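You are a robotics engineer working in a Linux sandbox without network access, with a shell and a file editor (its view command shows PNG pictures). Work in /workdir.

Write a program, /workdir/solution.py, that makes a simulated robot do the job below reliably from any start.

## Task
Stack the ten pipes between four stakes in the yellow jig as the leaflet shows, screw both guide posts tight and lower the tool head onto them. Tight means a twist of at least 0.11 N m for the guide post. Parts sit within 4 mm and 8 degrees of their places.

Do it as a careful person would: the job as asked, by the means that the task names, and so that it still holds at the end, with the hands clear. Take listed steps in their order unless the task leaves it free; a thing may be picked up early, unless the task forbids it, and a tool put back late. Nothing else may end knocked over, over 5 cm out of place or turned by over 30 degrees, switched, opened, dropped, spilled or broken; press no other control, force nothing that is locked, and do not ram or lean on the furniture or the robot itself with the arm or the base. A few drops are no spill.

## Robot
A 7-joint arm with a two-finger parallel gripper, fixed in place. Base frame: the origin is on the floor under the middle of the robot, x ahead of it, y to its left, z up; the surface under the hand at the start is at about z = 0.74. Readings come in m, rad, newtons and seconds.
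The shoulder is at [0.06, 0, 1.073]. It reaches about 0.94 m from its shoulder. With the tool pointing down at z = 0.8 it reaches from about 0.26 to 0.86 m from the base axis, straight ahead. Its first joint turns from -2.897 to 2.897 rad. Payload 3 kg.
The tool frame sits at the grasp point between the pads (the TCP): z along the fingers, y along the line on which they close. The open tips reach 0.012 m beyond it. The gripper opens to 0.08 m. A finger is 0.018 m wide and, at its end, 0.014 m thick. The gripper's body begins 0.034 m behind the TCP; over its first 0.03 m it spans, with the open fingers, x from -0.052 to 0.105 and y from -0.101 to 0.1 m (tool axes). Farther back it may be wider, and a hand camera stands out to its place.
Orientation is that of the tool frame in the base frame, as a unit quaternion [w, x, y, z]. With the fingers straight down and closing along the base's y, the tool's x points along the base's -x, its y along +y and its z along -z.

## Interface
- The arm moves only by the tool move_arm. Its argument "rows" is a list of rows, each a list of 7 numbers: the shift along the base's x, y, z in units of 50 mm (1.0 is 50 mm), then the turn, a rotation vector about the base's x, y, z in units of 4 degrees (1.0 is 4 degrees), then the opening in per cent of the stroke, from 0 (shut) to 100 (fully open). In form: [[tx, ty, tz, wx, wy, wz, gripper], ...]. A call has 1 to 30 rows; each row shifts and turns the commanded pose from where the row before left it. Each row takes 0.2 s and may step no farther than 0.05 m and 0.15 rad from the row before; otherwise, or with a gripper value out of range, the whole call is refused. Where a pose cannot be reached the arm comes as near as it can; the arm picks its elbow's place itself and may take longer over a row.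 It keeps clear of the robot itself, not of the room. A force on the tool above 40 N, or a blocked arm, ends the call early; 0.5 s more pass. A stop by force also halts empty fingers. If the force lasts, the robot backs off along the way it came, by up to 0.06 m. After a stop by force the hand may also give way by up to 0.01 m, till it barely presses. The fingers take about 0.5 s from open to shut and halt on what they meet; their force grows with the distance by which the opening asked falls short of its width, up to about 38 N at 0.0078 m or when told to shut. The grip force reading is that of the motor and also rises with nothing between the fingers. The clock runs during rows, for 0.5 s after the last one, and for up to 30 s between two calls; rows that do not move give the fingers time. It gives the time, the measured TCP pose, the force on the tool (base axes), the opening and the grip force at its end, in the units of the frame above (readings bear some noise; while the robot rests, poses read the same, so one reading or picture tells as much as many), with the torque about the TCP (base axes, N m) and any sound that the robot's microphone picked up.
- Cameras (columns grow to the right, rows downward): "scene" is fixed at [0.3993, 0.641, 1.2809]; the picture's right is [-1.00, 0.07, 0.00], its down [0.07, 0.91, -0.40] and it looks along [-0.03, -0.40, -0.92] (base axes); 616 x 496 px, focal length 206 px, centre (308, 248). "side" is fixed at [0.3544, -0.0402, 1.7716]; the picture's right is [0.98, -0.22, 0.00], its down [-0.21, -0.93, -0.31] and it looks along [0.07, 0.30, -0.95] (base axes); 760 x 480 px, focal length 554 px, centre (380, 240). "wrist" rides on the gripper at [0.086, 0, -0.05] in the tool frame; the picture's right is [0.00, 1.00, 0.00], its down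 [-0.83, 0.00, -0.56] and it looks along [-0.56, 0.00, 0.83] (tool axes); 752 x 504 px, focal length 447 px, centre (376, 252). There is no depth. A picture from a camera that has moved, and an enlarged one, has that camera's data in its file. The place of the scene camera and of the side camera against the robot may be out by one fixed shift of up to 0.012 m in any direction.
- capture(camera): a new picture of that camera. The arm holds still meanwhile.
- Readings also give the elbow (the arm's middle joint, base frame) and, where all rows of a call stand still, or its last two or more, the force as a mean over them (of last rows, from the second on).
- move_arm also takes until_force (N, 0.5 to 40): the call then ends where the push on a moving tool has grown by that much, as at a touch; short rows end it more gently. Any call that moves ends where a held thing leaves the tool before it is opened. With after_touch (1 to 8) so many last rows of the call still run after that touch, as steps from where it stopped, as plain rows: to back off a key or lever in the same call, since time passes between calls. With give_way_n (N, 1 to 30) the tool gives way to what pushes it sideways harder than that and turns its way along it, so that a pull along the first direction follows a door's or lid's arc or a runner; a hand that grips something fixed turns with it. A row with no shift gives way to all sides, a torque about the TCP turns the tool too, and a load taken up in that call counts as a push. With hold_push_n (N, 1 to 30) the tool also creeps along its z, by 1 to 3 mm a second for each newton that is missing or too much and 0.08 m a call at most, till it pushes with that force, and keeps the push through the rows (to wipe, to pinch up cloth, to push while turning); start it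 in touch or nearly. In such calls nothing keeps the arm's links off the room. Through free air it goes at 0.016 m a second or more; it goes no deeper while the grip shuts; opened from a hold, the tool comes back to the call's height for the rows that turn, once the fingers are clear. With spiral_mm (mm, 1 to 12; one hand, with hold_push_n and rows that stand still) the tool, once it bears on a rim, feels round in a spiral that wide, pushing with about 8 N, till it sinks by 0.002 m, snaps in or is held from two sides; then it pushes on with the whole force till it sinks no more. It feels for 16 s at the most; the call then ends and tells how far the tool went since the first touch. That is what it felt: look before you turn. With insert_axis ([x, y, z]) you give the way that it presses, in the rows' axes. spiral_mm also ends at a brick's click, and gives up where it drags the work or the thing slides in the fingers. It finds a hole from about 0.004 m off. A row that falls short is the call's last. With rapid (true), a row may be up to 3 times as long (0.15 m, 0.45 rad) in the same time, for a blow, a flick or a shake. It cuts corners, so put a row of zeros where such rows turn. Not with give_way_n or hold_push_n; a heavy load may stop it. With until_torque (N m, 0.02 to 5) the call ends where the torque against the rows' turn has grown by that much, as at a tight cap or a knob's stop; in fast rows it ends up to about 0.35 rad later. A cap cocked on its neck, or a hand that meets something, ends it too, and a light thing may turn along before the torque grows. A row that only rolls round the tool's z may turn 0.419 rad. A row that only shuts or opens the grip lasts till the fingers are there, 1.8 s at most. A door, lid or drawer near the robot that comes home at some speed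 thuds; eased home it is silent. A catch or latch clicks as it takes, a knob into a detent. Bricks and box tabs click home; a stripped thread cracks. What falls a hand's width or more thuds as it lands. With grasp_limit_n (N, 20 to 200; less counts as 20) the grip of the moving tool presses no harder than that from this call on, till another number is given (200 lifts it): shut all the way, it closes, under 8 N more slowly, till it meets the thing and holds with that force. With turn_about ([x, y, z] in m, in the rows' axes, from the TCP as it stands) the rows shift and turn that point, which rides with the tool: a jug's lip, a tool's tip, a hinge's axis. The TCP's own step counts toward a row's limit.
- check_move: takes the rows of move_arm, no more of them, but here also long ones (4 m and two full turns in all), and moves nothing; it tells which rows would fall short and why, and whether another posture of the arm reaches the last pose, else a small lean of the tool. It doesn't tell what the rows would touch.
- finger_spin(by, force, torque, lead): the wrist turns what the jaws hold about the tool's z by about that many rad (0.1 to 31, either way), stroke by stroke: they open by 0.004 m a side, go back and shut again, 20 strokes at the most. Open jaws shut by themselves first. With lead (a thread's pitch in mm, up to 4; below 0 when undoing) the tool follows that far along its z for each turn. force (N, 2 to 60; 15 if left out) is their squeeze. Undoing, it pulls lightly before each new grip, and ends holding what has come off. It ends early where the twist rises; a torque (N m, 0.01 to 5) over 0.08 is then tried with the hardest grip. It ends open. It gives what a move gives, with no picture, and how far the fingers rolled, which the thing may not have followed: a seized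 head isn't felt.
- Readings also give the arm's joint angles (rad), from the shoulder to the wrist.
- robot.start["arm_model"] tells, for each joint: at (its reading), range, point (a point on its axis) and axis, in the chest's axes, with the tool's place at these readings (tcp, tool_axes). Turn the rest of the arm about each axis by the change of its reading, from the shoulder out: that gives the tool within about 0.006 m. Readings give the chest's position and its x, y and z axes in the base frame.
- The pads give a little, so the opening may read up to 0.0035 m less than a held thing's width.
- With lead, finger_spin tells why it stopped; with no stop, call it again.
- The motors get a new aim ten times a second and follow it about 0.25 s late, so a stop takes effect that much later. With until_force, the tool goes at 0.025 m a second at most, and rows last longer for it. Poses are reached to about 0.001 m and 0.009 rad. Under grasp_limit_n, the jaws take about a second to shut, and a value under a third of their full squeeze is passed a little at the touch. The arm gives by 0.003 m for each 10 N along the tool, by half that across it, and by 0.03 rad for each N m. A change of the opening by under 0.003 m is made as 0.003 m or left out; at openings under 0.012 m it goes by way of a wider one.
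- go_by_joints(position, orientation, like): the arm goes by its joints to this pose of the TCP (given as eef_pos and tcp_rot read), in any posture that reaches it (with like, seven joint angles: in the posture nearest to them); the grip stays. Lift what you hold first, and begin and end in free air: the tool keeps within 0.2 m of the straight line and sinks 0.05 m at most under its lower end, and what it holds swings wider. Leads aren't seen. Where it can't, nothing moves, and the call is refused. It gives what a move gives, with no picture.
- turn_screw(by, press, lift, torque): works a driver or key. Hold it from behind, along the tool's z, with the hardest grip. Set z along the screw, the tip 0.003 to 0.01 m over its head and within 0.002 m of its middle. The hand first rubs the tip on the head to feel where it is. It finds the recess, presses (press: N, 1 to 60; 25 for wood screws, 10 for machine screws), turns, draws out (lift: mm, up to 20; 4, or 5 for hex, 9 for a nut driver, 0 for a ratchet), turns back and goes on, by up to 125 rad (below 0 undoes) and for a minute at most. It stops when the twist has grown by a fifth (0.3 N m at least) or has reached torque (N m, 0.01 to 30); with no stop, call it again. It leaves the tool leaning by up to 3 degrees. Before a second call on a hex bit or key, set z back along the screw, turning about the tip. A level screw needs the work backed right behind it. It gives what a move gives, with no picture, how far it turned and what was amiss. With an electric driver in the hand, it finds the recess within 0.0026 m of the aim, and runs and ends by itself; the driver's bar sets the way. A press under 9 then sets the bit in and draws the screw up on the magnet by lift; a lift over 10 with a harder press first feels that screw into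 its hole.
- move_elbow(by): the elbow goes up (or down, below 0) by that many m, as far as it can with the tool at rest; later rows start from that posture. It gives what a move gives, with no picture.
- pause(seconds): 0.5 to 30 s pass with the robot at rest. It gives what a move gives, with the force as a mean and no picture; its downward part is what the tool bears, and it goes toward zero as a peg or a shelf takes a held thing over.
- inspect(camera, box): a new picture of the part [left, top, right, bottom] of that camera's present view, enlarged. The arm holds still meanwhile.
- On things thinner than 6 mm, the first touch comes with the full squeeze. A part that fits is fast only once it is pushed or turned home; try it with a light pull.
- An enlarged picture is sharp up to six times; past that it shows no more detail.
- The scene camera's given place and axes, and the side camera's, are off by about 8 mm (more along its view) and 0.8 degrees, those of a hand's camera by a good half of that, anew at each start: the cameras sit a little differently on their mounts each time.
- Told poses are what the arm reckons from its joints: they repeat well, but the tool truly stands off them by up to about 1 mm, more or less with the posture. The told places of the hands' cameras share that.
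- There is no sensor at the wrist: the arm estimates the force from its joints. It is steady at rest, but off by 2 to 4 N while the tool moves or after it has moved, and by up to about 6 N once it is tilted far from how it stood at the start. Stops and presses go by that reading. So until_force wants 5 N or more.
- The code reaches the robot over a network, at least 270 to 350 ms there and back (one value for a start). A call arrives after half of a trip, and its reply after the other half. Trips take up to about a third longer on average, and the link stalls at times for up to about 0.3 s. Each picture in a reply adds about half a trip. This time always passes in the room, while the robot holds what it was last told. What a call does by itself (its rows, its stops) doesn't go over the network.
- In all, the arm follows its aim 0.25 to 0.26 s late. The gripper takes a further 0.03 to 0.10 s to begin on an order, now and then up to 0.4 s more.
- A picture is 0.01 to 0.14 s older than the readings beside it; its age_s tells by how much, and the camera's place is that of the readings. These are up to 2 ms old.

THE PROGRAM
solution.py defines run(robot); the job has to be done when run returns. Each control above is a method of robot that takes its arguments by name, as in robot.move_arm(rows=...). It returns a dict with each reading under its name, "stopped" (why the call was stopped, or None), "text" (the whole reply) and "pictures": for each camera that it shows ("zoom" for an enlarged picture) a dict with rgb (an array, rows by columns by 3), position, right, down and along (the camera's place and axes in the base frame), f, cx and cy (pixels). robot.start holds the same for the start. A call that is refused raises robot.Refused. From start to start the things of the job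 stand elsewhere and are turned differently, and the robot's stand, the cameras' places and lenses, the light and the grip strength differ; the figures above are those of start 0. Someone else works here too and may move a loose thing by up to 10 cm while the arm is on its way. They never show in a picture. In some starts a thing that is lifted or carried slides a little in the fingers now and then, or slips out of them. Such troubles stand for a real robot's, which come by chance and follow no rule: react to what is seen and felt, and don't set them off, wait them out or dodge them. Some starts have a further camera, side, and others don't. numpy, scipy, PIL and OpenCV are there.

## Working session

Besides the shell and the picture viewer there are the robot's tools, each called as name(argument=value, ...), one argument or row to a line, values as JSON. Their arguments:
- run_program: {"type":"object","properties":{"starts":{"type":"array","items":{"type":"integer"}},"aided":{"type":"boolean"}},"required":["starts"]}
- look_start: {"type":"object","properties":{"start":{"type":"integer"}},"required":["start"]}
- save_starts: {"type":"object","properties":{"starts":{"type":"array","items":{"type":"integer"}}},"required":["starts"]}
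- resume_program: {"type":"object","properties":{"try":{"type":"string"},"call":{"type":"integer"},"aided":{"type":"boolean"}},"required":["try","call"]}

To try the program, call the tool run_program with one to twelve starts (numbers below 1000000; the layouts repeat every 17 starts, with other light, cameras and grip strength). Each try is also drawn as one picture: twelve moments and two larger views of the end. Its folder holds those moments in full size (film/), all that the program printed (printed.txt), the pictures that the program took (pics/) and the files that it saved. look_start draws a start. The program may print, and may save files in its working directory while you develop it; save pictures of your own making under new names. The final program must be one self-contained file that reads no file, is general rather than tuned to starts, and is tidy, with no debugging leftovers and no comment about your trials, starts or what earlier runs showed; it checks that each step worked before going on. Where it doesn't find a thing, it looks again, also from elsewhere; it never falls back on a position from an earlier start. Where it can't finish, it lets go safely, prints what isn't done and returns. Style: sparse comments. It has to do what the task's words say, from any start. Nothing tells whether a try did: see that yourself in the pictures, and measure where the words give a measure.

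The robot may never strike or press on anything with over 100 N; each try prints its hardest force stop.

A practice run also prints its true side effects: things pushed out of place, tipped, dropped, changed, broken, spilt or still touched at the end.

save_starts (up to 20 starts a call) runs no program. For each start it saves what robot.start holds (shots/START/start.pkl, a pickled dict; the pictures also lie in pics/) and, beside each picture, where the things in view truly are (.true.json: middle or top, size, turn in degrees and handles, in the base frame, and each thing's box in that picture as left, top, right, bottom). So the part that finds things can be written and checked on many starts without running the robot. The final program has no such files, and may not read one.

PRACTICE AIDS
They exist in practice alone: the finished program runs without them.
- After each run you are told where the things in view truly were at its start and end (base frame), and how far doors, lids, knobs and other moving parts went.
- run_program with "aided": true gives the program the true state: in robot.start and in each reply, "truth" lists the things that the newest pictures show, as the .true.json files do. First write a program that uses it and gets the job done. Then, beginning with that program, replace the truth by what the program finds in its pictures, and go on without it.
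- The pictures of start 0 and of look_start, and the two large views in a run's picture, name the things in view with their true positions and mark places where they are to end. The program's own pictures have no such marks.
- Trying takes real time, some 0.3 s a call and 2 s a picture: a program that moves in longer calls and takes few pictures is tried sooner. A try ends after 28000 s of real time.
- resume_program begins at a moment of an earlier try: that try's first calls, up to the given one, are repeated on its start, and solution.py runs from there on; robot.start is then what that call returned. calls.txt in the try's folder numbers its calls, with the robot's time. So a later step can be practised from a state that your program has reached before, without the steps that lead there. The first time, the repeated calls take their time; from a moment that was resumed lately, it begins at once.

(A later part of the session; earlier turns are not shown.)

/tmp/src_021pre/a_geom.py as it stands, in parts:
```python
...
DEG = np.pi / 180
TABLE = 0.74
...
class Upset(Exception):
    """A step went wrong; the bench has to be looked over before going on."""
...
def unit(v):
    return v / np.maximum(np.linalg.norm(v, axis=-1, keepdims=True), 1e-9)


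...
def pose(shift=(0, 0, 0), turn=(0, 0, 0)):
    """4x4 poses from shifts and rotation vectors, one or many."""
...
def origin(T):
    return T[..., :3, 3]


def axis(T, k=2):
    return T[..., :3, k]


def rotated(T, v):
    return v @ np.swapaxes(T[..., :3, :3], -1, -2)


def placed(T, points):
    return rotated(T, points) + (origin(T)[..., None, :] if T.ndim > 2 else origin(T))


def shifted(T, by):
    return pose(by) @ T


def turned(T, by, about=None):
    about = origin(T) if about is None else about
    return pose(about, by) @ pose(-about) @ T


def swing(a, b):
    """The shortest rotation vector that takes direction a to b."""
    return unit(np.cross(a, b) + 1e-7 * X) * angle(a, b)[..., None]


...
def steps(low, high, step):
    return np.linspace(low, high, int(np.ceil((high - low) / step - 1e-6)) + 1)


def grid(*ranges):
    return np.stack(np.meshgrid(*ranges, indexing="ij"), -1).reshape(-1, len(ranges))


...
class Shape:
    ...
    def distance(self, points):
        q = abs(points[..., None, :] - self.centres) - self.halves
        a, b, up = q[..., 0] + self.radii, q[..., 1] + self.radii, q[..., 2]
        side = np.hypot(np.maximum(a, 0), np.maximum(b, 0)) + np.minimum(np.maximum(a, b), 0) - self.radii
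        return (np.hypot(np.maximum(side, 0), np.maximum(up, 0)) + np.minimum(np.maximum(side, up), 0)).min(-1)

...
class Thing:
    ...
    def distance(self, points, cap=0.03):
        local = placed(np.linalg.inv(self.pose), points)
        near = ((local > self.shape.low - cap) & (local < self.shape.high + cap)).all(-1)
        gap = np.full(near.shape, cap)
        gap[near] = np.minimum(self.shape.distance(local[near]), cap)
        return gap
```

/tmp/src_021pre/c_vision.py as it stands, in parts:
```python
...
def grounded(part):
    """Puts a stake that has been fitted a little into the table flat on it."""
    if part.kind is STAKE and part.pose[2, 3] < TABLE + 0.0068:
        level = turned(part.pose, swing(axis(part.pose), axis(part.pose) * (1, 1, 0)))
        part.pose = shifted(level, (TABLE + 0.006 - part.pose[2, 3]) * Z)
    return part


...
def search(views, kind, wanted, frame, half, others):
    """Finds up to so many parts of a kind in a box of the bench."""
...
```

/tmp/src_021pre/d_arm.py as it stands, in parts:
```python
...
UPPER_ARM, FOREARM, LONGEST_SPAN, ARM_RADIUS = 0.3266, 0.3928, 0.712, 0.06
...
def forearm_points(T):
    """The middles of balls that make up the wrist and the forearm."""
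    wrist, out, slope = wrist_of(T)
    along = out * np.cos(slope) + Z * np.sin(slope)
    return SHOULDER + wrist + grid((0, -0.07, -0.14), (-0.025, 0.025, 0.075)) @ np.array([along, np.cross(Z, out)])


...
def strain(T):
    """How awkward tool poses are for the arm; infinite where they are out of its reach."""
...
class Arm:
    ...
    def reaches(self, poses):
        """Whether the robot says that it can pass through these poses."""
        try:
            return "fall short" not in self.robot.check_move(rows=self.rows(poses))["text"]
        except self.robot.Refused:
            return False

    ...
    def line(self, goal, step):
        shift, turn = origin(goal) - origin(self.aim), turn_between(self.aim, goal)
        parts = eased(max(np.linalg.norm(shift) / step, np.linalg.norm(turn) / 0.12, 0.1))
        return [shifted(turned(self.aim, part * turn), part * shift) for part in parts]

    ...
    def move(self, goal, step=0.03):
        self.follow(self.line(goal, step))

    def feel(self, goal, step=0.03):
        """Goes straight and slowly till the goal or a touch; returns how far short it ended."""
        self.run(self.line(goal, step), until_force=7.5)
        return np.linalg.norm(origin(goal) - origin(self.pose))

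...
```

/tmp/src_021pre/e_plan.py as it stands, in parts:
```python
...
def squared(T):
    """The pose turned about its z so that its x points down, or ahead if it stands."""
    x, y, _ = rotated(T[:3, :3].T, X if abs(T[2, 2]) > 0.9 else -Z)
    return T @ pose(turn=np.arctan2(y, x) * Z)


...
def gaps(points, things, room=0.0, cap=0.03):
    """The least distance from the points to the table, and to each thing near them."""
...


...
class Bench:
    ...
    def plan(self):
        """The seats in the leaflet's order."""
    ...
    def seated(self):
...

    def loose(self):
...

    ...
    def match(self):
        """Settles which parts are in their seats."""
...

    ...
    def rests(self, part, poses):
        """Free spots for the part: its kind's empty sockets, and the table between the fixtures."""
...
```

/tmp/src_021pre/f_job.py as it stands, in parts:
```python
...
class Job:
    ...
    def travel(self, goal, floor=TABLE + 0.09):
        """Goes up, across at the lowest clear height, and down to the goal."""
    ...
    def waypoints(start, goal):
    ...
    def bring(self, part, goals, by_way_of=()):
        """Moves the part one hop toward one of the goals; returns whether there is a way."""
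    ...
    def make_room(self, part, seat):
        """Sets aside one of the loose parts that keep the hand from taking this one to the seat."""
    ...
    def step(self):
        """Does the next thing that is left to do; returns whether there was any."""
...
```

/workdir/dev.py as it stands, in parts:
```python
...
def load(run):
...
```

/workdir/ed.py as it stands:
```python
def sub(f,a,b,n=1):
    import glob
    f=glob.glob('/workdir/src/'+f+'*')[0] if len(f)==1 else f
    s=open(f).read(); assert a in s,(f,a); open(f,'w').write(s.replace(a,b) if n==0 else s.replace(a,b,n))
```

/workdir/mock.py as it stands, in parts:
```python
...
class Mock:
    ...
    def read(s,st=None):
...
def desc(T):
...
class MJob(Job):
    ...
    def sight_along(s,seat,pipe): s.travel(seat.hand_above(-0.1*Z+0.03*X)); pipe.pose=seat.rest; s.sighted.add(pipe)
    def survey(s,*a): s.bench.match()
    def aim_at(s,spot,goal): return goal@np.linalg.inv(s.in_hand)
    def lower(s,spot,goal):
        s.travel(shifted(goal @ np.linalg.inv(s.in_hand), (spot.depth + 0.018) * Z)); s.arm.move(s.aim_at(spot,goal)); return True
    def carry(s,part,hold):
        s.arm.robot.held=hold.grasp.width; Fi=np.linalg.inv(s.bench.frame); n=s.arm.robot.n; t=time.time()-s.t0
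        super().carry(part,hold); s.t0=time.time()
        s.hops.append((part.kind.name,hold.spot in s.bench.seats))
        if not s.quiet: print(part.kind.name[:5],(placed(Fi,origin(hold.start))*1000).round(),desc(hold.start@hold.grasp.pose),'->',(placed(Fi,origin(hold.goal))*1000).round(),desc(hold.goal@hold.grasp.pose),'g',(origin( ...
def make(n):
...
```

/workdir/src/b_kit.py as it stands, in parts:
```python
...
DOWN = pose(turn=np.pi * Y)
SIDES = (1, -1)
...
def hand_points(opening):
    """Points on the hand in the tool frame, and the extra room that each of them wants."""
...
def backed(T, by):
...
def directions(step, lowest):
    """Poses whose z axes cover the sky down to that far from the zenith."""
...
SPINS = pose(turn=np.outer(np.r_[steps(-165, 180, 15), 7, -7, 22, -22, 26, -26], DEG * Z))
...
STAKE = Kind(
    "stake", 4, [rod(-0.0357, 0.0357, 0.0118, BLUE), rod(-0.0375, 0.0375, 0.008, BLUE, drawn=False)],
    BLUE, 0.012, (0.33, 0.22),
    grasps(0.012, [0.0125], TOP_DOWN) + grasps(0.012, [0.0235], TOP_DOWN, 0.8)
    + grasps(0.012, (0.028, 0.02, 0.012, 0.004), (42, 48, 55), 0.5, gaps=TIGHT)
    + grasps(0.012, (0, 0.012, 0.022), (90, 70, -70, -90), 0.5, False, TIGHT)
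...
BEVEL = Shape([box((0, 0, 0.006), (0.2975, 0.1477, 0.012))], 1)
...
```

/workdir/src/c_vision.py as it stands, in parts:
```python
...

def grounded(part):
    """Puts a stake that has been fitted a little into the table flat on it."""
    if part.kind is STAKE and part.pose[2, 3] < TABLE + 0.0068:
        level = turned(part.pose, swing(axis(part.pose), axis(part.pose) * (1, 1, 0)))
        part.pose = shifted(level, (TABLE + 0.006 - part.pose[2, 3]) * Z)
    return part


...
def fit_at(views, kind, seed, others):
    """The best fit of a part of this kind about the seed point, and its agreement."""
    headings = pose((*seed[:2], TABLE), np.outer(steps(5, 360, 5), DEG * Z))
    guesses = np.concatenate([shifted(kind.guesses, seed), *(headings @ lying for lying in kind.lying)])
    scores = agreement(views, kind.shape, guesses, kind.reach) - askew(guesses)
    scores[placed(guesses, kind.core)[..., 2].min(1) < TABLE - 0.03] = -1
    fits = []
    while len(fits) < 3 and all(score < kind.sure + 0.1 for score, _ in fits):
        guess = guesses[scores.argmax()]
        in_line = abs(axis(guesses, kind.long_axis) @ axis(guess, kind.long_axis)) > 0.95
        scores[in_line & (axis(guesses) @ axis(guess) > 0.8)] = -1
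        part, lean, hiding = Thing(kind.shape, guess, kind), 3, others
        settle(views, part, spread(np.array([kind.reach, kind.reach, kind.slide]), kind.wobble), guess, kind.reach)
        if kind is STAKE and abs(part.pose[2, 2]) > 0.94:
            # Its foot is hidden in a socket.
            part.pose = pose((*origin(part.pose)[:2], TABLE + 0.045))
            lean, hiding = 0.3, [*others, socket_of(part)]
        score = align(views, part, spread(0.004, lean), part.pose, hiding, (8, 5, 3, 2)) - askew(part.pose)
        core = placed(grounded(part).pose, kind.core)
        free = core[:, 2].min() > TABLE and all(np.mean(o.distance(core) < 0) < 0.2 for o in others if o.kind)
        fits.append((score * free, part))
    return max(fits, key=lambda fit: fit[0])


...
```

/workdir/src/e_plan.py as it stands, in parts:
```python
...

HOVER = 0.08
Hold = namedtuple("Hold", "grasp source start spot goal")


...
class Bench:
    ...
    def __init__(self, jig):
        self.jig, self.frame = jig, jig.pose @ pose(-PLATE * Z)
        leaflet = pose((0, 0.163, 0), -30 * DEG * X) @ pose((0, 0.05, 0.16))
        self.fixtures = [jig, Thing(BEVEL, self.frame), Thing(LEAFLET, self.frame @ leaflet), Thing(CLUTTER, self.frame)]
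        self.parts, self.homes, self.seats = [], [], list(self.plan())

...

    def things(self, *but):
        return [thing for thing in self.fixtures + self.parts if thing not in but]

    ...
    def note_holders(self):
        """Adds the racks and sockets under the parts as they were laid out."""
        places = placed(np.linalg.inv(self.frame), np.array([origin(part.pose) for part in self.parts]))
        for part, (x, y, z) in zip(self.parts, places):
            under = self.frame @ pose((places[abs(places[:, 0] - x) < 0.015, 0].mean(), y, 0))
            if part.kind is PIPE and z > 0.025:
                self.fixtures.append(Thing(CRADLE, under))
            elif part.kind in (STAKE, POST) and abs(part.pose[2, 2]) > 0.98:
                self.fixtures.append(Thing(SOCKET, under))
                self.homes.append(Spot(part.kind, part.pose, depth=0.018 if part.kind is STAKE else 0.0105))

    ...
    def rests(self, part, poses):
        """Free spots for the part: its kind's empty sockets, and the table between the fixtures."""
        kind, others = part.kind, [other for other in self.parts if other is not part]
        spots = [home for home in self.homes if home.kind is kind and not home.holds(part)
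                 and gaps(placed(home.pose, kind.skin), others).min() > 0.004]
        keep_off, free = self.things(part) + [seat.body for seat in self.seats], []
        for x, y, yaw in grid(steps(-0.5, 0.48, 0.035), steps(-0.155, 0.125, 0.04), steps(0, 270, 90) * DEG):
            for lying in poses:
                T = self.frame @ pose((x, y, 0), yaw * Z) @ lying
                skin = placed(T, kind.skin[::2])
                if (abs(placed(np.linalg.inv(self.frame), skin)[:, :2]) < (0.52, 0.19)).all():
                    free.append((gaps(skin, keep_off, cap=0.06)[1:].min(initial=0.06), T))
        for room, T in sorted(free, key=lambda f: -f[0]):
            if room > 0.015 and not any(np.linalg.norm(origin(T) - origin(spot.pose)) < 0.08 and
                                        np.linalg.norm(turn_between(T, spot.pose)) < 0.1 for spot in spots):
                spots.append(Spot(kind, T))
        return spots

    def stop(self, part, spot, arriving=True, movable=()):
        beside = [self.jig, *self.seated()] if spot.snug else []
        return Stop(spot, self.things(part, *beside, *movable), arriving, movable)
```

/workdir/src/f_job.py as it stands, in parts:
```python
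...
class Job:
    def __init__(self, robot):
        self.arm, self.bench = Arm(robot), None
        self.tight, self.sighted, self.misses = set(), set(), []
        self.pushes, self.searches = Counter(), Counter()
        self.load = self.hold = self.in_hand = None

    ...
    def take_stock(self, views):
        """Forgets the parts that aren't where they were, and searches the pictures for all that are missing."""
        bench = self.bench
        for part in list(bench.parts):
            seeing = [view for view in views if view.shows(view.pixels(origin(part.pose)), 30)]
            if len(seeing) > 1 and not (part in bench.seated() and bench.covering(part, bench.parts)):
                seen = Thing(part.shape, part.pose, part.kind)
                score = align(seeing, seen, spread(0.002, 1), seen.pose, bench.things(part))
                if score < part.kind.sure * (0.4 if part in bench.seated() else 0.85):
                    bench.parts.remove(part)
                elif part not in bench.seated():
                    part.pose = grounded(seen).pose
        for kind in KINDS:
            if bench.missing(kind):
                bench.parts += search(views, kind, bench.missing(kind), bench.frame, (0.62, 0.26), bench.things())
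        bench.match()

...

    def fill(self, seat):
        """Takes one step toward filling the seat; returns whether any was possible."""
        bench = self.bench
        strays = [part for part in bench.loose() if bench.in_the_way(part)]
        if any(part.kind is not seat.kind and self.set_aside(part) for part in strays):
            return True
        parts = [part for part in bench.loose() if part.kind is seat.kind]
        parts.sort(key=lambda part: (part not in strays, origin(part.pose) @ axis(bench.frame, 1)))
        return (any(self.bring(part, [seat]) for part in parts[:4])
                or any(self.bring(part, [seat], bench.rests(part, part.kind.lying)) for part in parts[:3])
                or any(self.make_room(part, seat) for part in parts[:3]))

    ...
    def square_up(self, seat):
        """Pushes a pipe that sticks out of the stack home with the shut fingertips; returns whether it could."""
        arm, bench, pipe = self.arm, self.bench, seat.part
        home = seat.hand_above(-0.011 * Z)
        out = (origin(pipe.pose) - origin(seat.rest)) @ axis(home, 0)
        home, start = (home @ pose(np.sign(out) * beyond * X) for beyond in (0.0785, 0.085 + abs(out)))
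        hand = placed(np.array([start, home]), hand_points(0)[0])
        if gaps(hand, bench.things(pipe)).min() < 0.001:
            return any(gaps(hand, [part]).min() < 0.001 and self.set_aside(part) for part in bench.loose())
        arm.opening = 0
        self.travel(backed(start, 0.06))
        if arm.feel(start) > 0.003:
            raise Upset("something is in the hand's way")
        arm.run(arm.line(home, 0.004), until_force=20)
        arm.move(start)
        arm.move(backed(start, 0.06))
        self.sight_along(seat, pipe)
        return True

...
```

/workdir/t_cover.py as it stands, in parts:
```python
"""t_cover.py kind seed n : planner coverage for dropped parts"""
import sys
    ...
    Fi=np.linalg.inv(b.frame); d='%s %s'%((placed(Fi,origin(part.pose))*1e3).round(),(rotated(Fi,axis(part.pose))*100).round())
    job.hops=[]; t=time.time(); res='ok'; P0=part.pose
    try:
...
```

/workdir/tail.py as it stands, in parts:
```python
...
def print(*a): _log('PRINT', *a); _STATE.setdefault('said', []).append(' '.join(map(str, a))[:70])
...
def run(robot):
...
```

```bash
cd /workdir && grep -n -A40 "left the tool" runs/023_start333/log.txt | cut -c1-220 | head -70; cat show.py
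```

```text
33: 170.4    move_arm {} z 0.9255 F [-0.1, 2.2, 0.3] Tz -0.02 w 0.0 stopped in row 10: the held thing left the tool 
34: 170.4 PRINT Looking again: stopped in row 10: the held thing left the tool; the commanded pose is now the measured one.
35- 174.6    move_arm {'until_force': 15} z 0.9755 F [-1.3, 1.6, -1.1] Tz -0.01 w 0.0079  
36- 191.6    go_by_joints {'position': [0.3491, 0.4294, 1.1492], 'orientation': [-0.016, 0.25, 0.968, 0.003], 'like': [0.9782395327014978, 0.0, 0.0, 2.1, 0.0, 1.1, 1.483722992001157]} z 1.1494 F [0.6, 1.3, 0.6] Tz 0.13 w
37- 191.6    align pipe 2 pic 20 0.59 moved [-0.2  0.8 -0.7] turn 0.4 err [-0.2  0.2 -0.2]
38- 191.6    align pipe 2 pic 20 0.51 moved [-0.7  0.7 -0.6] turn 0.2 err [-0.8  1.1 -0.2]
39- 191.6    align pipe 2 pic 20 0.51 moved [-0.2  0.8 -1.1] turn 0.3 err [ 0.7  1.1 -1.3]
40- 191.6    align pipe 2 pic 20 0.50 moved [-0.2  0.7 -1.3] turn 0.4 err [ 0.6  1.2 -1. ]
41- 191.6    align pipe 2 pic 20 0.49 moved [ 0.2  0.2 -1. ] turn 0.5 err [ 0.9  0.7 -1.3]
42- 191.6    align stake 3 pic 20 0.55 moved [-0.9 -0.6 -1.4] turn 0.1 err [-0.6  0.1 -1. ]
43- 191.6    align stake 3 pic 20 0.52 moved [-0.6  0.1 -0.8] turn 0.1 err [ 0.2  1.3 -1.2]
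44- 191.6    align tool head 3 pic 20 0.58 moved [-0.2 -0.9 -0.6] turn 0.6 err [ 1.8 -0.3 -1.5]
45- 191.6 search stake 1 of 1 views 3 pic 20 t 1.0 [0.65] [20. 23. 15.] [0.98, 0.18, 0.01]
46- 191.6 PLAN stake 1 0 t 8.7 none
47- 191.6 PLAN stake 1 0 t 0.1 [-401.   84.   54.] tilt 12 yaw 9 span 0.692 -> [ 83. -45.  61.] tilt 12 yaw 30 span 0.414 g [ 0.   0.  12.5]
48- 212.6    align stake 1 pic 21 0.51 moved [-0.2  1.5  0.1] turn 0.0 err [-0.5  2.5 -1.2]
49- 217.8    move_arm {'until_force': 7.5} z 0.7943 F [1.3, 0.4, 1.6] Tz 0.02 w 0.024  
50- 217.8    feel short 0.5
51- 219.0    grip 0.0114 37.3 [1.23, 1.18, 0.31, 1.0, -0.34, 0.79, -0.03]
52- 228.8    inhand stake pic 22 0.41 n 1 w 0.0114 moved [ 0.   0.8 -0.2] turn 0.7 err [-0.4  2.6 -1.7]
53- 228.8    align jig/other 1 pic 22 0.48 moved [-0.1  0.4  0. ] turn 0.0 
54- 235.4    move_arm {'until_force': 7.5} z 0.8002 F [1.1, 1.9, 1.6] Tz 0.09 w 0.0114 stopped in row 19: TOUCH 
55- 235.4    feel short 3.5
56- 240.7    align stake 1 pic 23 0.46 moved [-0.3 -0.3  0.1] turn 0.0 err [ 0.6 -0.1  0.2]
57- 240.7 PLAN stake 1 0 t 9.8 none
58- 240.7 PLAN stake 1 47 t 13.0 none
59- 240.7 PLAN stake 1 13047 t 20.9 none
60- 240.7 PLAN pipe 1 0 t 0.1 [ 269. -129.   34.] tilt 7 yaw 113 span 0.386 -> [58. -4. 54.] tilt 0 yaw -2 span 0.487 g [-4.5  0.  -4. ]
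61- 276.2    align pipe 1 pic 24 0.53 moved [-0.9 -0.1  0. ] turn 0.1 err [ 0.   0.6 -1.3]
62- 281.3    move_arm {'until_force': 7.5} z 0.7741 F [-0.1, 1.3, 0.7] Tz 0.11 w 0.0454  
63- 281.3    feel short 0.3
64- 282.5    grip 0.0331 37.3 [0.08, 0.45, 0.22, 2.48, -0.33, 0.12, -1.76]
65- 290.5    mouth 1.00 moved [0.6 0.8 0.7]
66- 290.5    inhand pipe pic 25 1.00 n 1 w 0.0331 moved [0.6 0.8 0.7] turn 0.0 err [ 1.2  1.  -0.7]
67- 294.7    move_arm {'until_force': 7.5} z 0.7932 F [-0.3, -0.5, -1.8] Tz 0.08 w 0.0331 stopped in row 9: TOUCH 
68- 294.7    feel short 4.4
69- 301.2    mouth 1.00 moved [ 0.1  0.3 -0. ]
70- 301.2    align pipe 1 pic 26 0.41 moved [-0. -0.  0.] turn 0.0 err [ 0.6  0.8 -0.9]
71- 301.2 PLAN stake 1 0 t 9.6 none
72- 301.2 PLAN stake 1 49 t 13.0 none
73- 301.2 PLAN stake 1 12049 t 22.1 none
74- 301.2 PLAN pipe 1 0 t 0.1 [-255. -128.   34.] tilt 7 yaw 53 span 0.462 -> [ 7. -4. 62.] tilt 0 yaw -7 span 0.490 g [-4.5  0.  -4. ]
"""show.py run pic[,pic..] [cols] : wrist pictures with the fitted outlines"""
import dev,sys,pickle,glob,cv2,numpy as np
exec(dev.source('abc'))
K={k.name:k.shape for k in KINDS}; K['jig']=JIG
def view_of(p):
    c=Camera(); c.mount,c.light=p['mount'],p['light']
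    return View({**p['pic'],'rgb':cv2.imdecode(p['pic']['rgb'],1)},c,380)
if __name__=='__main__':
    ims=[]
    for a in sys.argv[2:]:
        run,pics=a.split(':'); P=pickle.load(open(glob.glob('/workdir/runs/*'+run)[-1]+'/pics.pkl','rb'))
        for i in map(int,pics.split(',')):
            p=P[i]; im=dev.draw(view_of(p),[Thing(K[n],new) for n,old,new in p.get('fits',[])],k=1)
            cv2.putText(im,f'{run}:{i}',(5,20),0,.6,(0,255,255),2); ims.append(im)
    dev.sheet(ims,int(sys.argv[1]))
```

View /workdir/runs/023_start333/film.png

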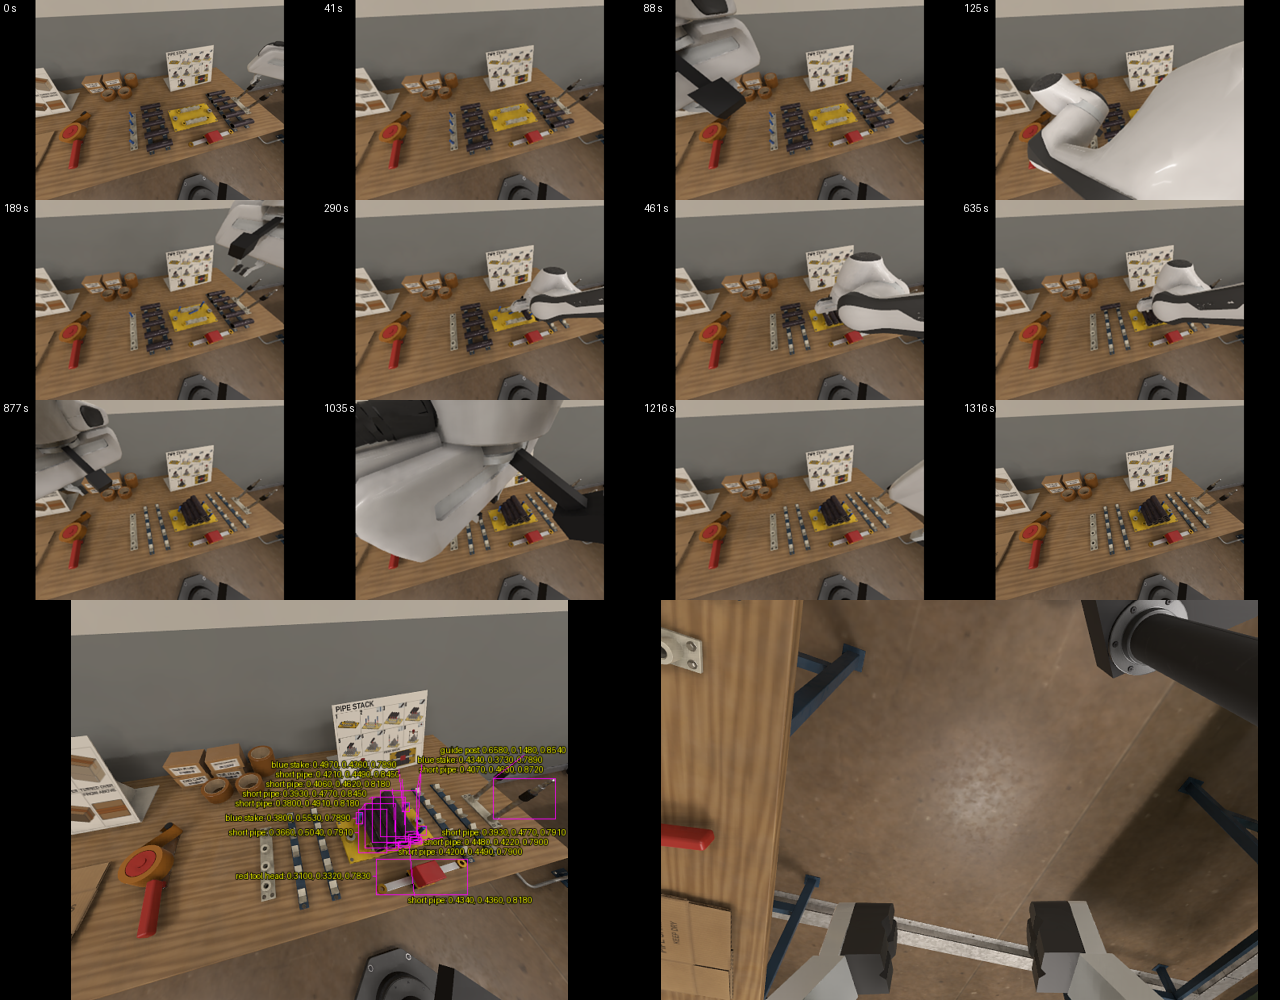

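```bash
cd /workdir && cat > t_case.py <<'E'
"""t_case.py layout seated u v z dx dy : can this dropped stake be had?"""
import sys
from mock import *
n,k=map(int,sys.argv[1:3]); u,v,z,dx,dy=map(float,sys.argv[3:8])
job=make(n); job.quiet=True; b=job.bench
for _ in range(k): job.step()
b.match()
part=[p for p in b.loose() if p.kind is STAKE][0]
part.pose=b.frame@pose((u/1e3,v/1e3,z/1e3),np.arctan2(dy,dx)*Z)@pose(turn=np.pi/2*Y)
job.quiet=False; t=time.time()
print(job.bring(part,[b.seats[k]]) or job.bring(part,[b.seats[k]],b.rests(part,STAKE.lying)),time.time()-t)
E
python t_case.py 10 2 20 23 15 .98 .18; python t_case.py 10 2 20 23 18 .98 .18;  python t_case.py 10 3 20 23 18 .98 .18; python t_case.py 10 3 20 28.5 18 1 0;  python t_case.py 10 3 -30 -28.5 18 1 0; python t_case.py 10 3 0 28.5 18 1 0
```

```text
False 10.98110032081604
False 13.525627613067627
False 22.347700357437134
False 24.216804265975952
stake [-30. -29.  18.] tilt  0 yaw  -11 span 0.484 -> [ 445. -155.    6.] tilt  0 yaw   41 span 0.484 g [-9. -7.  0.] rows 68 zmax 0.94 t26.4
True 26.533198356628418
False 24.312448024749756
```

```bash
cd /workdir && python - <<'E'
import pickle,cv2,numpy as np
P=pickle.load(open('runs/023_start333/pics.pkl','rb'))
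ims=[cv2.imdecode(P[i]['pic']['rgb'],1)[...,::-1] for i in (19,23,25,4)]
a=np.vstack([np.hstack(ims[:2]),np.hstack(ims[2:])])
cv2.imwrite('v/a.png',a)
E
```

```text
(no output)
```

View /workdir/v/a.png

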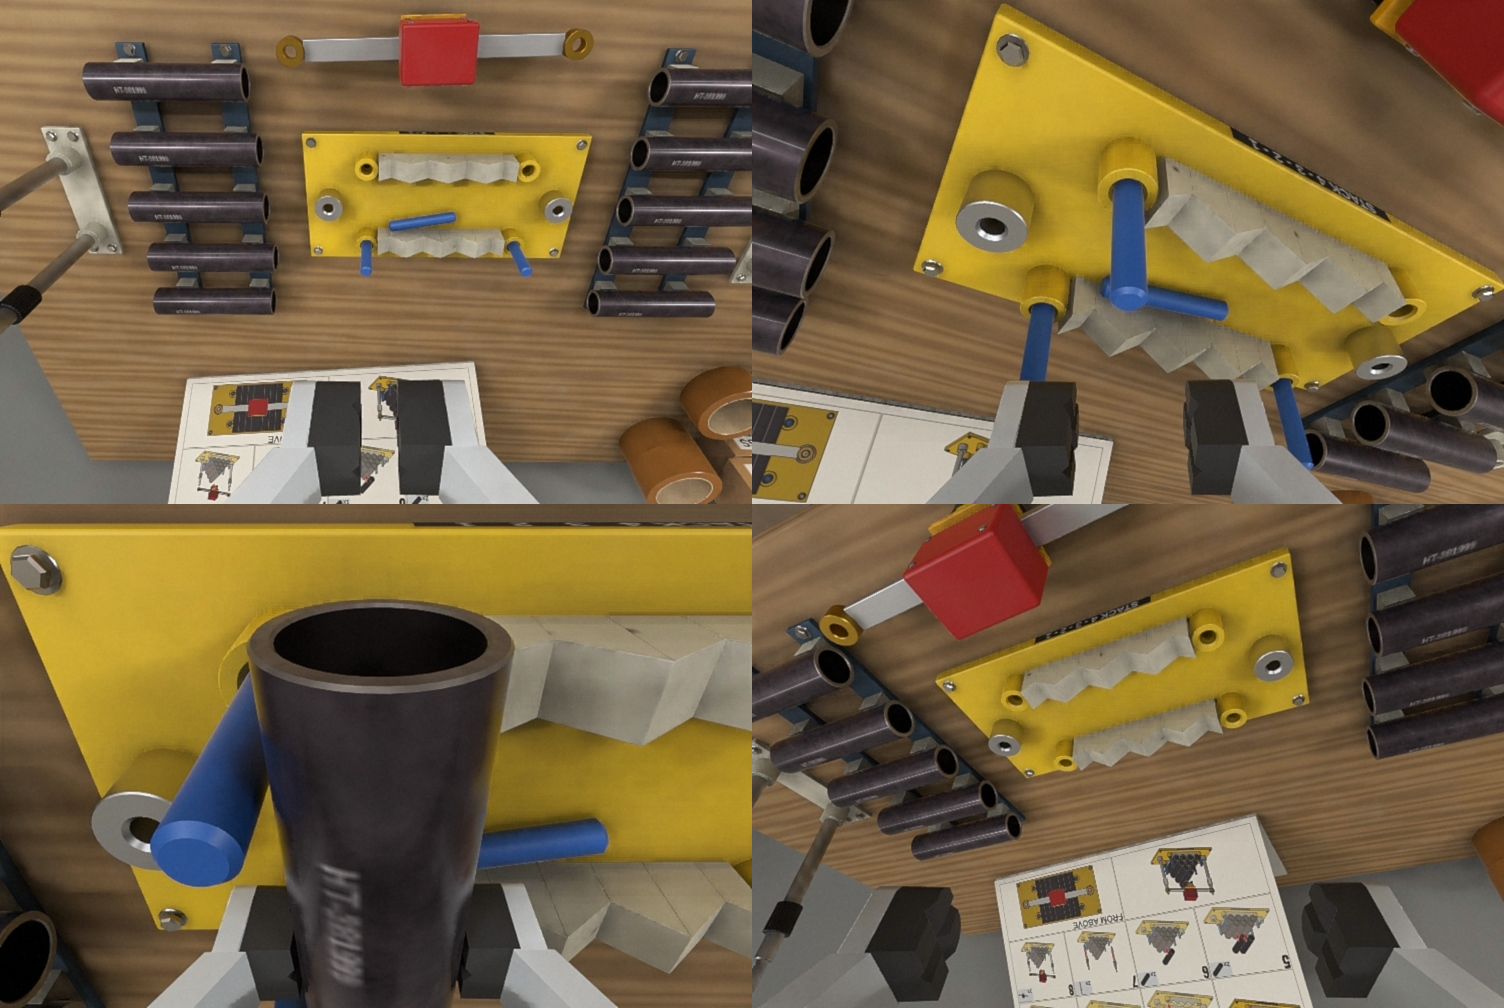

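```bash
cd /workdir && for d in runs/01[0-3]_* runs/017_* runs/02[23]_*; do [ -f $d/log.txt ] || continue; echo "$(basename $d): $(grep -E "inhand|PRINT Look|left the tool" $d/log.txt | python -c "
import sys,re
o=[]
for l in sys.stdin:
    m=re.search(r'inhand (\w+( \w+)?) pic.*moved \[(.*?)\]',l)
    if m:
        v=[float(x) for x in m[3].split()]
        if max(map(abs,v))>4.5: o.append(m[1]+str([round(x) for x in v]))
    elif 'PRINT' in l: o.append(l.split('again:')[1].strip()[:48])
print('; '.join(o))")"; done | grep -v ': $'; ls -d runs/01[0-3]_* runs/017_* runs/02[23]_* | wc -l
```

```text
010_start303: stopped in row 4: the held thing left the tool; ; the arm fell short.; a guide post doesn't come tight.
012_start309: a pipe isn't where it should be.; a pipe isn't where it should be.
012_start310: a pipe isn't where it should be.; a pipe isn't where it should be.; a pipe isn't where it should be.; a pipe isn't where it should be.
012_start313: a pipe isn't where it should be.
013_start316: the guide post slid in the fingers.
017_start319: pipe[1, -5, 2]; a tool head isn't where it should be.
017_start323: stopped in row 9: the held thing left the tool; ; the stake doesn't go into its place.; stake[11, -3, 0]; stake[4, -6, 0]
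017_start325: pipe[0, 5, 0]; stopped in row 14: the held thing left the tool;
017_start327: a tool head isn't where it should be.
022_start319: stake[0, 0, -32]; stopped in row 15: the held thing left the tool;
023_start323: pipe[-1, -5, 1]; the guide post slid in the fingers.
023_start333: stopped in row 10: the held thing left the tool;
023_start335: the guide post slid in the fingers.
023_start337: a tool head isn't where it should be.
44
```

```bash
cd /workdir && cat > /tmp/e2.py <<'E'
from ed import sub
sub('c','''def grounded(part):
    """Puts a stake that has been fitted a little into the table flat on it."""
    if part.kind is STAKE and part.pose[2, 3] < TABLE + 0.0068:
        level = turned(part.pose, swing(axis(part.pose), axis(part.pose) * (1, 1, 0)))
        part.pose = shifted(level, (TABLE + 0.006 - part.pose[2, 3]) * Z)
    return part
''','''def grounded(part, others):
    """Puts a stake that has been fitted a little into the table, or the jig's plate, flat on it."""
    under = np.array([[*origin(part.pose)[:2], TABLE + 0.001]])
    floor = TABLE + BEVEL.high[2] * any(other.shape is BEVEL and other.distance(under) < 0 for other in others)
    if part.kind is STAKE and part.pose[2, 3] < floor + 0.0068:
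        level = turned(part.pose, swing(axis(part.pose), axis(part.pose) * (1, 1, 0)))
        part.pose = shifted(level, (floor + 0.006 - part.pose[2, 3]) * Z)
    return part
''')
sub('c','grounded(part).pose','grounded(part, others).pose')
sub('f','grounded(seen).pose','grounded(seen, bench.fixtures).pose')
sub('e','''HOVER = 0.08
''','''HOVER = 0.08
POINTINGS = (directions(20, 40)[:, None] @ SPINS[2:24:3] @ DOWN).reshape(-1, 4, 4)
''')
sub('e','''        self.parts, self.homes, self.seats = [], [], list(self.plan())''','''        self.parts, self.laid_out, self.homes, self.seats = [], [], [], list(self.plan())''')
sub('e','''        places = placed(np.linalg.inv(self.frame), np.array([origin(part.pose) for part in self.parts]))
''','''        self.laid_out = list(self.parts)
        places = placed(np.linalg.inv(self.frame), np.array([origin(part.pose) for part in self.parts]))
''')
sub('e','''                if (abs(placed(np.linalg.inv(self.frame), skin)[:, :2]) < (0.52, 0.19)).all():
''','''                if self.contains(skin):
''')
sub('e','''    def things(self, *but):''','''    def contains(self, points):
        return (abs(placed(np.linalg.inv(self.frame), points)[:, :2]) < (0.52, 0.19)).all()

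    def things(self, *but):''')
sub('e','''    def stop(self, part, spot, arriving=True, movable=()):''','''    def pushes(self, part):
        """Level pushes on a lying rod, as point, inward normal and shift; first those toward the most open ground."""
        kind, T, others, found = part.kind, squared(part.pose), self.things(part), []
        ends = {1: kind.shape.low[2], -1: kind.shape.high[2]}
        for side, k, turn, length in grid(SIDES, (0, 1, -1), (0, 35, -35), (0.025, 0.05)):
            on_end, on_side = (0, 0.006 * k, ends[side]), (0, -side * kind.girth / 2, 0.7 * abs(k) * ends[k or 1])
            for point, inward in ((on_end, side * Z), (on_side, side * Y)):
                inward = unit(rotated(T, inward) * (1, 1, 0))
                shift = length * rotated(pose(turn=turn * DEG * Z), inward)
                swept = placed(shifted(T, np.outer(steps(0.2, 1, 0.2), shift) + 0.002 * Z), kind.skin)
                if self.contains(swept[-1]) and gaps(swept, others).min() > -0.0015:
                    above = placed(shifted(T, shift + np.outer((0.02, 0.06), Z)), kind.core)
                    room = np.min([other.distance(above, 0.06) for other in others], 0).mean()
                    found.append((room - 0.001 * abs(k), placed(T, np.array(point)), inward, shift))
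        return [push[1:] for push in sorted(found, key=lambda push: -push[0])]

    def strokes(self, part):
        """For each push that the shut fingertips have room for, the tool's first and last pose."""
        (hand, room), others = hand_points(0), self.things(part)
        for point, inward, shift in self.pushes(part):
            tools = pose(turn=np.arctan2(inward[1], inward[0]) * Z) @ POINTINGS
            tips = placed(tools, hand[hand[:, 2] > -0.013])
            height = tips[..., 2] - tips[..., 2].min(1, keepdims=True)
            ahead = np.where(height < 0.0035 + part.kind.girth / 2, tips @ inward, -1).max(1)
            tools = shifted(tools, point - np.outer(ahead + 0.004, inward) - np.outer(tips[..., 2].min(1) + 0.0035, Z))
            costs = strain(tools) + strain(shifted(tools, shift))
            for tool in tools[np.argsort(costs)[:np.isfinite(costs).sum()]]:
                passed = shifted(tool, np.outer(steps(0, 1, 0.25), shift))
                checks = (tool, [part, *others]), (passed, others), (backed(passed[::4, None], (0.03, 0.06)), others)
                if (all(gaps(placed(poses, hand), things, room, 0.005).min() > 0.0012 for poses, things in checks)
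                        and gaps(forearm_points(tool), others, ARM_RADIUS, 0.1).min() > 0.01):
                    yield tool, passed[-1]
                    break

    def stop(self, part, spot, arriving=True, movable=()):''')
sub('f','''        self.pushes, self.searches = Counter(), Counter()''','''        self.pushes, self.nudges, self.searches = Counter(), Counter(), Counter()''')
sub('f','''    def fill(self, seat):''','''    def push(self, start, end, force):
        arm = self.arm
        arm.opening = 0
        self.travel(backed(start, 0.06))
        if arm.feel(start) > 0.003:
            raise Upset("something is in the hand's way")
        arm.run(arm.line(end, 0.004), until_force=force)
        arm.move(shifted(arm.aim, 0.004 * unit(origin(start) - origin(end))))
        arm.move(backed(arm.aim, 0.06))

    def nudge(self, part):
        """Pushes a lying part that the fingers can't get round to where there is more room."""
        if part.kind.round and abs(part.pose[2, 2]) < 0.6 and self.nudges[part.kind] < 6:
            for start, end in self.bench.strokes(part):
                if self.arm.reaches([*self.waypoints(self.arm.aim, backed(start, 0.06)), start, end]):
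                    self.nudges[part.kind] += 1
                    self.push(start, end, 10)
                    self.bench.parts.remove(part)
                    self.survey([origin(end)])
                    return True
        return False

    def fill(self, seat):''')
sub('f','''        parts.sort(key=lambda part: (part not in strays, origin(part.pose) @ axis(bench.frame, 1)))
        return (any(self.bring(part, [seat]) for part in parts[:4])
                or any(self.bring(part, [seat], bench.rests(part, part.kind.lying)) for part in parts[:3])
                or any(self.make_room(part, seat) for part in parts[:3]))''','''        parts.sort(key=lambda part: (part not in strays, part in bench.laid_out, origin(part.pose) @ axis(bench.frame, 1)))
        return any(self.bring(part, [seat]) or self.bring(part, [seat], bench.rests(part, part.kind.lying))
                   or self.make_room(part, seat) or self.nudge(part) for part in parts[:4])''')
sub('f','''        arm.opening = 0
        self.travel(backed(start, 0.06))
        if arm.feel(start) > 0.003:
            raise Upset("something is in the hand's way")
        arm.run(arm.line(home, 0.004), until_force=20)
        arm.move(start)
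        arm.move(backed(start, 0.06))
        self.sight_along(seat, pipe)''','''        self.push(start, home, 20)
        self.sight_along(seat, pipe)''')
sub('f','''        arm, bench, pipe = self.arm, self.bench, seat.part
        home = seat.hand_above''','''        bench, pipe = self.bench, seat.part
        home = seat.hand_above''')
sub('mock.py','''    def survey(s,*a): s.bench.match()''','''    def survey(s,*a):
        if getattr(s,'nudged',None): s.bench.parts.append(s.nudged); s.nudged=None
        s.bench.match()
    def nudge(s,part): s.cur=part; return super().nudge(part)
    def push(s,start,end,force):
        s.arm.robot.held=0; super().push(start,end,force); p=s.nudged=s.cur; d=origin(end)-origin(start); p.pose=shifted(p.pose,d*(1-.004/np.linalg.norm(d))); s.hops.append(('__',0))
        Fi=np.linalg.inv(s.bench.frame)
        if not s.quiet: print('nudge',(placed(Fi,origin(start))*1000).round(),desc(start),(rotated(Fi,d)*1000).round(),'t%.1f'%(time.time()-s.t0))''')
sub('t_case.py','''print(job.bring(part,[b.seats[k]]) or job.bring(part,[b.seats[k]],b.rests(part,STAKE.lying)),time.time()-t)''','''b.laid_out.remove(part)
while part not in b.seated() and job.fill(b.seats[k]): b.match()
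print(part in b.seated(),time.time()-t)''')
sub('t_cover.py','''    job.hops=[]; t=time.time()''','''    b.laid_out.remove(part); job.hops=[]; t=time.time()''')
E
PYTHONPATH=/workdir python /tmp/e2.py && (python t_case.py 10 2 20 23 18 .98 .18 > /tmp/a.txt 2>&1 & python t_case.py 10 3 0 28.5 18 1 0 > /tmp/b.txt 2>&1; wait; cat /tmp/a.txt /tmp/b.txt)
```

```text
nudge [-30.  14.  26.] tilt  0 yaw  -90 span 0.519 [ 45. -21.   0.] t74.1
stake [62.  4. 18.] tilt  0 yaw  -84 span 0.496 -> [ 445. -155.    6.] tilt  0 yaw  133 span 0.493 g [ 7.  0. 22.] rows 77 zmax 0.96 t97.8
stake [ 445. -155.    6.] tilt 48 yaw  -47 span 0.632 -> [ 83. -45.  49.] tilt 42 yaw  151 span 0.594 g [-10.   0.  28.] rows 142 zmax 1.02 t1.0
True 99.51836633682251
False 63.54843354225159
```

```bash
cd /workdir && cat > /tmp/e3.py <<'E'
from ed import sub
sub('e','''        for side, k, turn, length in grid(SIDES, (0, 1, -1), (0, 35, -35), (0.025, 0.05)):
            on_end, on_side = (0, 0.006 * k, ends[side]), (0, -side * kind.girth / 2, 0.7 * abs(k) * ends[k or 1])
            for point, inward in ((on_end, side * Z), (on_side, side * Y)):
                inward = unit(rotated(T, inward) * (1, 1, 0))
                shift = length * rotated(pose(turn=turn * DEG * Z), inward)
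                swept = placed(shifted(T, np.outer(steps(0.2, 1, 0.2), shift) + 0.002 * Z), kind.skin)
                if self.contains(swept[-1]) and gaps(swept, others).min() > -0.0015:
                    above = placed(shifted(T, shift + np.outer((0.02, 0.06), Z)), kind.core)
                    room = np.min([other.distance(above, 0.06) for other in others], 0).mean()
                    found.append((room - 0.001 * abs(k), placed(T, np.array(point)), inward, shift))
''','''        for side, turn, length in grid(SIDES, (0, 35, -35), (0.025, 0.05)):
            on_end = grid([0], (0, 0.006, -0.006), [ends[side]])
            on_side = grid([0], [-side * kind.girth / 2], (0, 0.7 * ends[1], 0.7 * ends[-1]))
            for points, inward in ((on_end, side * Z), (on_side, side * Y)):
                inward = unit(rotated(T, inward) * (1, 1, 0))
                shift = length * rotated(pose(turn=turn * DEG * Z), inward)
                swept = placed(shifted(T, np.outer(steps(0.2, 1, 0.2), shift) + 0.002 * Z), kind.skin)
                if self.contains(swept[-1]) and gaps(swept, others).min() > -0.0015:
                    above = placed(shifted(T, shift + np.outer((0.02, 0.06), Z)), kind.core)
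                    room = np.min([other.distance(above, 0.06) for other in others], 0).mean()
                    found += [(room, point, inward, shift) for point in placed(T, points)]
''')
sub('e','''@ POINTINGS
            tips''','''@ POINTINGS @ pose(-0.012 * Z)
            tips''')
E
PYTHONPATH=/workdir python /tmp/e3.py && cat > t_nudge.py <<'E'
"""t_nudge.py seed n: only the nudge, on sampled drops"""
import sys
src=open('t_cover.py').read().split('for i in (map')[0]; exec(src)
for i in map(int,sys.argv[2].split(',')):
    rng=np.random.default_rng(i); n=int(rng.integers(17)); job=make(n); job.quiet=True; b=job.bench
    seats=[s for s in b.seats if s.kind is kind]; k=int(rng.integers(len(seats)))
E
(python t_case.py 10 3 0 28.5 18 1 0 > /tmp/b.txt 2>&1 & timeout 550 python t_cover.py post 0,3,11 > /tmp/a.txt 2>&1;  wait; cat /tmp/a.txt /tmp/b.txt); rm t_nudge.py
```

```text
0 L 14 1 [-25. -91.  11.] [99. 10.  0.] FAIL __ 46s
    -7.2 0.016 [-10.   0.  36.] tilt 50 yaw  -65 span 0.515 pipe -9.0 cost inf arm 40 ['tool head']
    -8.6 0.016 [-10.   0.  36.] tilt 50 yaw  -65 span 0.515 pipe -11.9 cost inf arm 40 ['tool head']
    -8.9 0.016 [-10.   0.  36.] tilt 42 yaw  -66 span 0.493 pipe -8.9 cost inf arm 40 ['tool head']
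3 L 13 0 [-10. -99.  11.] [ 99. -17.  -3.] ok __ooU 51s
11 L 2 0 [125.  32.  23.] [98. 18.  0.] FAIL U 7s
Traceback (most recent call last):
  File "/workdir/t_cover.py", line 54, in <module>
    mov=[o for o in b.loose() if o is not part]; st=b.stop(part,b.source(part),False,mov); rows=[]
                                                    ~~~~~~^^^^^^^^^^^^^^^^^^^^^^^^^^^^^^^
  File "<string>", line 1040, in stop
AttributeError: 'NoneType' object has no attribute 'snug'
nudge [-56.  18.  29.] tilt 20 yaw  -13 span 0.476 [ 20. -14.   0.] t56.2
stake [17. 16. 18.] tilt 15 yaw   -6 span 0.470 -> [ 445. -155.    6.] tilt  0 yaw   41 span 0.478 g [-9.  0.  0.] rows 59 zmax 0.94 t83.2
stake [ 445. -155.    6.] tilt 48 yaw  -47 span 0.632 -> [-83. -45.  49.] tilt 42 yaw  -56 span 0.420 g [-10.   0.  28.] rows 88 zmax 0.96 t1.0
True 84.44482111930847
```

```bash
cd /workdir && (timeout 1500 python t_cover.py stake 100 25 > /tmp/a.txt 2>&1 & timeout 1500 python t_cover.py stake 125 25 > /tmp/b.txt 2>&1;  wait; cat /tmp/a.txt /tmp/b.txt)
```

```text
Still running in the background as job /tmp/bash_jobs.1000/4bbb5dd5c131 (pid 7875).
```

```bash
cat /tmp/a.txt /tmp/b.txt
```

```text
100 L 13 3 [-130.  -44.   18.] [96. 27.  0.] ok tT 27s
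101 L 5 3 [-262.  114.    6.] [16. 99.  0.] FAIL ii 63s
102 L 7 0 [-103.   90.   15.] [-28.  93. -24.] ok T 7s
103 L 9 1 [-342.  -68.    8.] [ 64. -77.   7.] ok iitT 56s
104 L 11 3 [-285.   66.    6.] [  -9. -100.    0.] ok iiittT 94s
105 L 4 2 [ 101. -221.    6.] [-100.   -4.    0.] ok T 3s
106 L 9 3 [-447.  -82.   18.] [-92.  21. -34.] ok tT 9s
107 L 1 2 [-159.    2.    8.] [-10. -99.   7.] ok tT 13s
108 L 0 3 [-103.  -78.   15.] [-57.  78.  24.] ok tT 22s
109 L 9 2 [-120.  -71.   18.] [58. 81.  0.] ok tT 26s
110 L 10 3 [-333.   92.   16.] [88. 41. 24.] ok iitT 99s
111 L 8 0 [-373.    6.   18.] [-51. -79.  34.] ok tT 41s
112 L 3 0 [  1. 163.  18.] [99. 11.  0.] ok _tT 24s
113 L 4 0 [-335. -109.    6.] [-25. -97.   0.] LOOP i___ittttttt 178s
114 L 2 2 [-129.   25.   18.] [-92.  40.   0.] ok tT 24s
115 L 10 2 [-448. -104.    6.] [-70. -71.   0.] ok tT 9s
116 L 4 0 [ 42. 149.   6.] [ 95. -30.   0.] ok _tT 26s
117 L 2 3 [-380.   29.   20.] [-60.  72.  34.] ok tT 17s
118 L 6 3 [-168. -102.   12.] [-46. -88. -12.] ok tT 19s
119 L 7 3 [-43. -94.   6.] [-92. -39.   0.] ok ooT 42s
120 L 5 3 [-437.  -53.    9.] [-57. -82.  -7.] ok T 5s
121 L 4 2 [-133.   68.   18.] [-94.  34.   0.] ok tT 21s
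122 L 14 3 [-370.  -23.    8.] [25. 97. -7.] ok tT 13s
123 L 0 2 [-567.   -4.    6.] [40. 92.  0.] FAIL T 31s
124 L 14 3 [-49. 113.   6.] [  -1. -100.    0.] FAIL __ 59s
125 L 7 3 [-122.   59.   18.] [19. 98.  0.] ok tT 23s
126 L 5 0 [ 68. -86.   6.] [ 99. -13.   0.] ok tT 9s
127 L 8 0 [-290.   25.   11.] [ 96. -25. -12.] ok iiittT 122s
128 L 12 2 [-425.   25.   21.] [ 83. -45.  34.] ok tT 7s
129 L 9 1 [-259.  103.    6.] [-23.  97.   0.] ok iittT 49s
130 L 12 1 [-426.  -40.   10.] [-83.  55. -12.] ok tT 8s
131 L 7 2 [-389.  160.   18.] [ 73. -59.  34.] FAIL _T_ 21s
132 L 14 0 [ 66. 113.   6.] [-25.  97.   0.] ok tT 8s
133 L 8 3 [-178.  -27.   18.] [-89. -46.   0.] ok tT 31s
134 L 13 3 [-162.   19.    6.] [ 19. -98.   0.] FAIL  25s
135 L 8 2 [-311.   88.   12.] [100.  -8.   0.] ok ittT 61s
136 L 16 0 [-430.  -83.   10.] [-69.  72.  -7.] ok tT 14s
137 L 8 3 [-273.  -94.   10.] [-100.    5.    7.] ok iitT 71s
138 L 10 2 [-349. -108.   10.] [-55. -82.  12.] ok iT 23s
139 L 7 1 [-140.  -77.   15.] [87. 44. 24.] ok T 4s
140 L 10 2 [-186.   65.   18.] [17. 99.  0.] ok tT 12s
141 L 6 2 [ 151. -134.   10.] [42. 91.  7.] ok tT 9s
142 L 0 0 [-99. 108.  13.] [ 14.  98. -17.] ok tT 12s
143 L 15 1 [87.  6. 18.] [-57. -82.   0.] ok tT 11s
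144 L 5 3 [-514.   78.   19.] [79. 51. 34.] ok tT 6s
145 L 8 2 [ -97. -211.    6.] [-100.   -8.    0.] ok tT 4s
146 L 14 3 [-254.  -12.    6.] [-53.  85.   0.] FAIL i 33s
147 L 0 3 [-74. -17.  18.] [87. 50.  0.] ok tT 26s
148 L 1 2 [-183.   74.   14.] [-47. -86. -17.] ok iittT 128s
149 L 5 0 [ 16. -77.  15.] [ 93. -28. -24.] ok _ooT 116s
```

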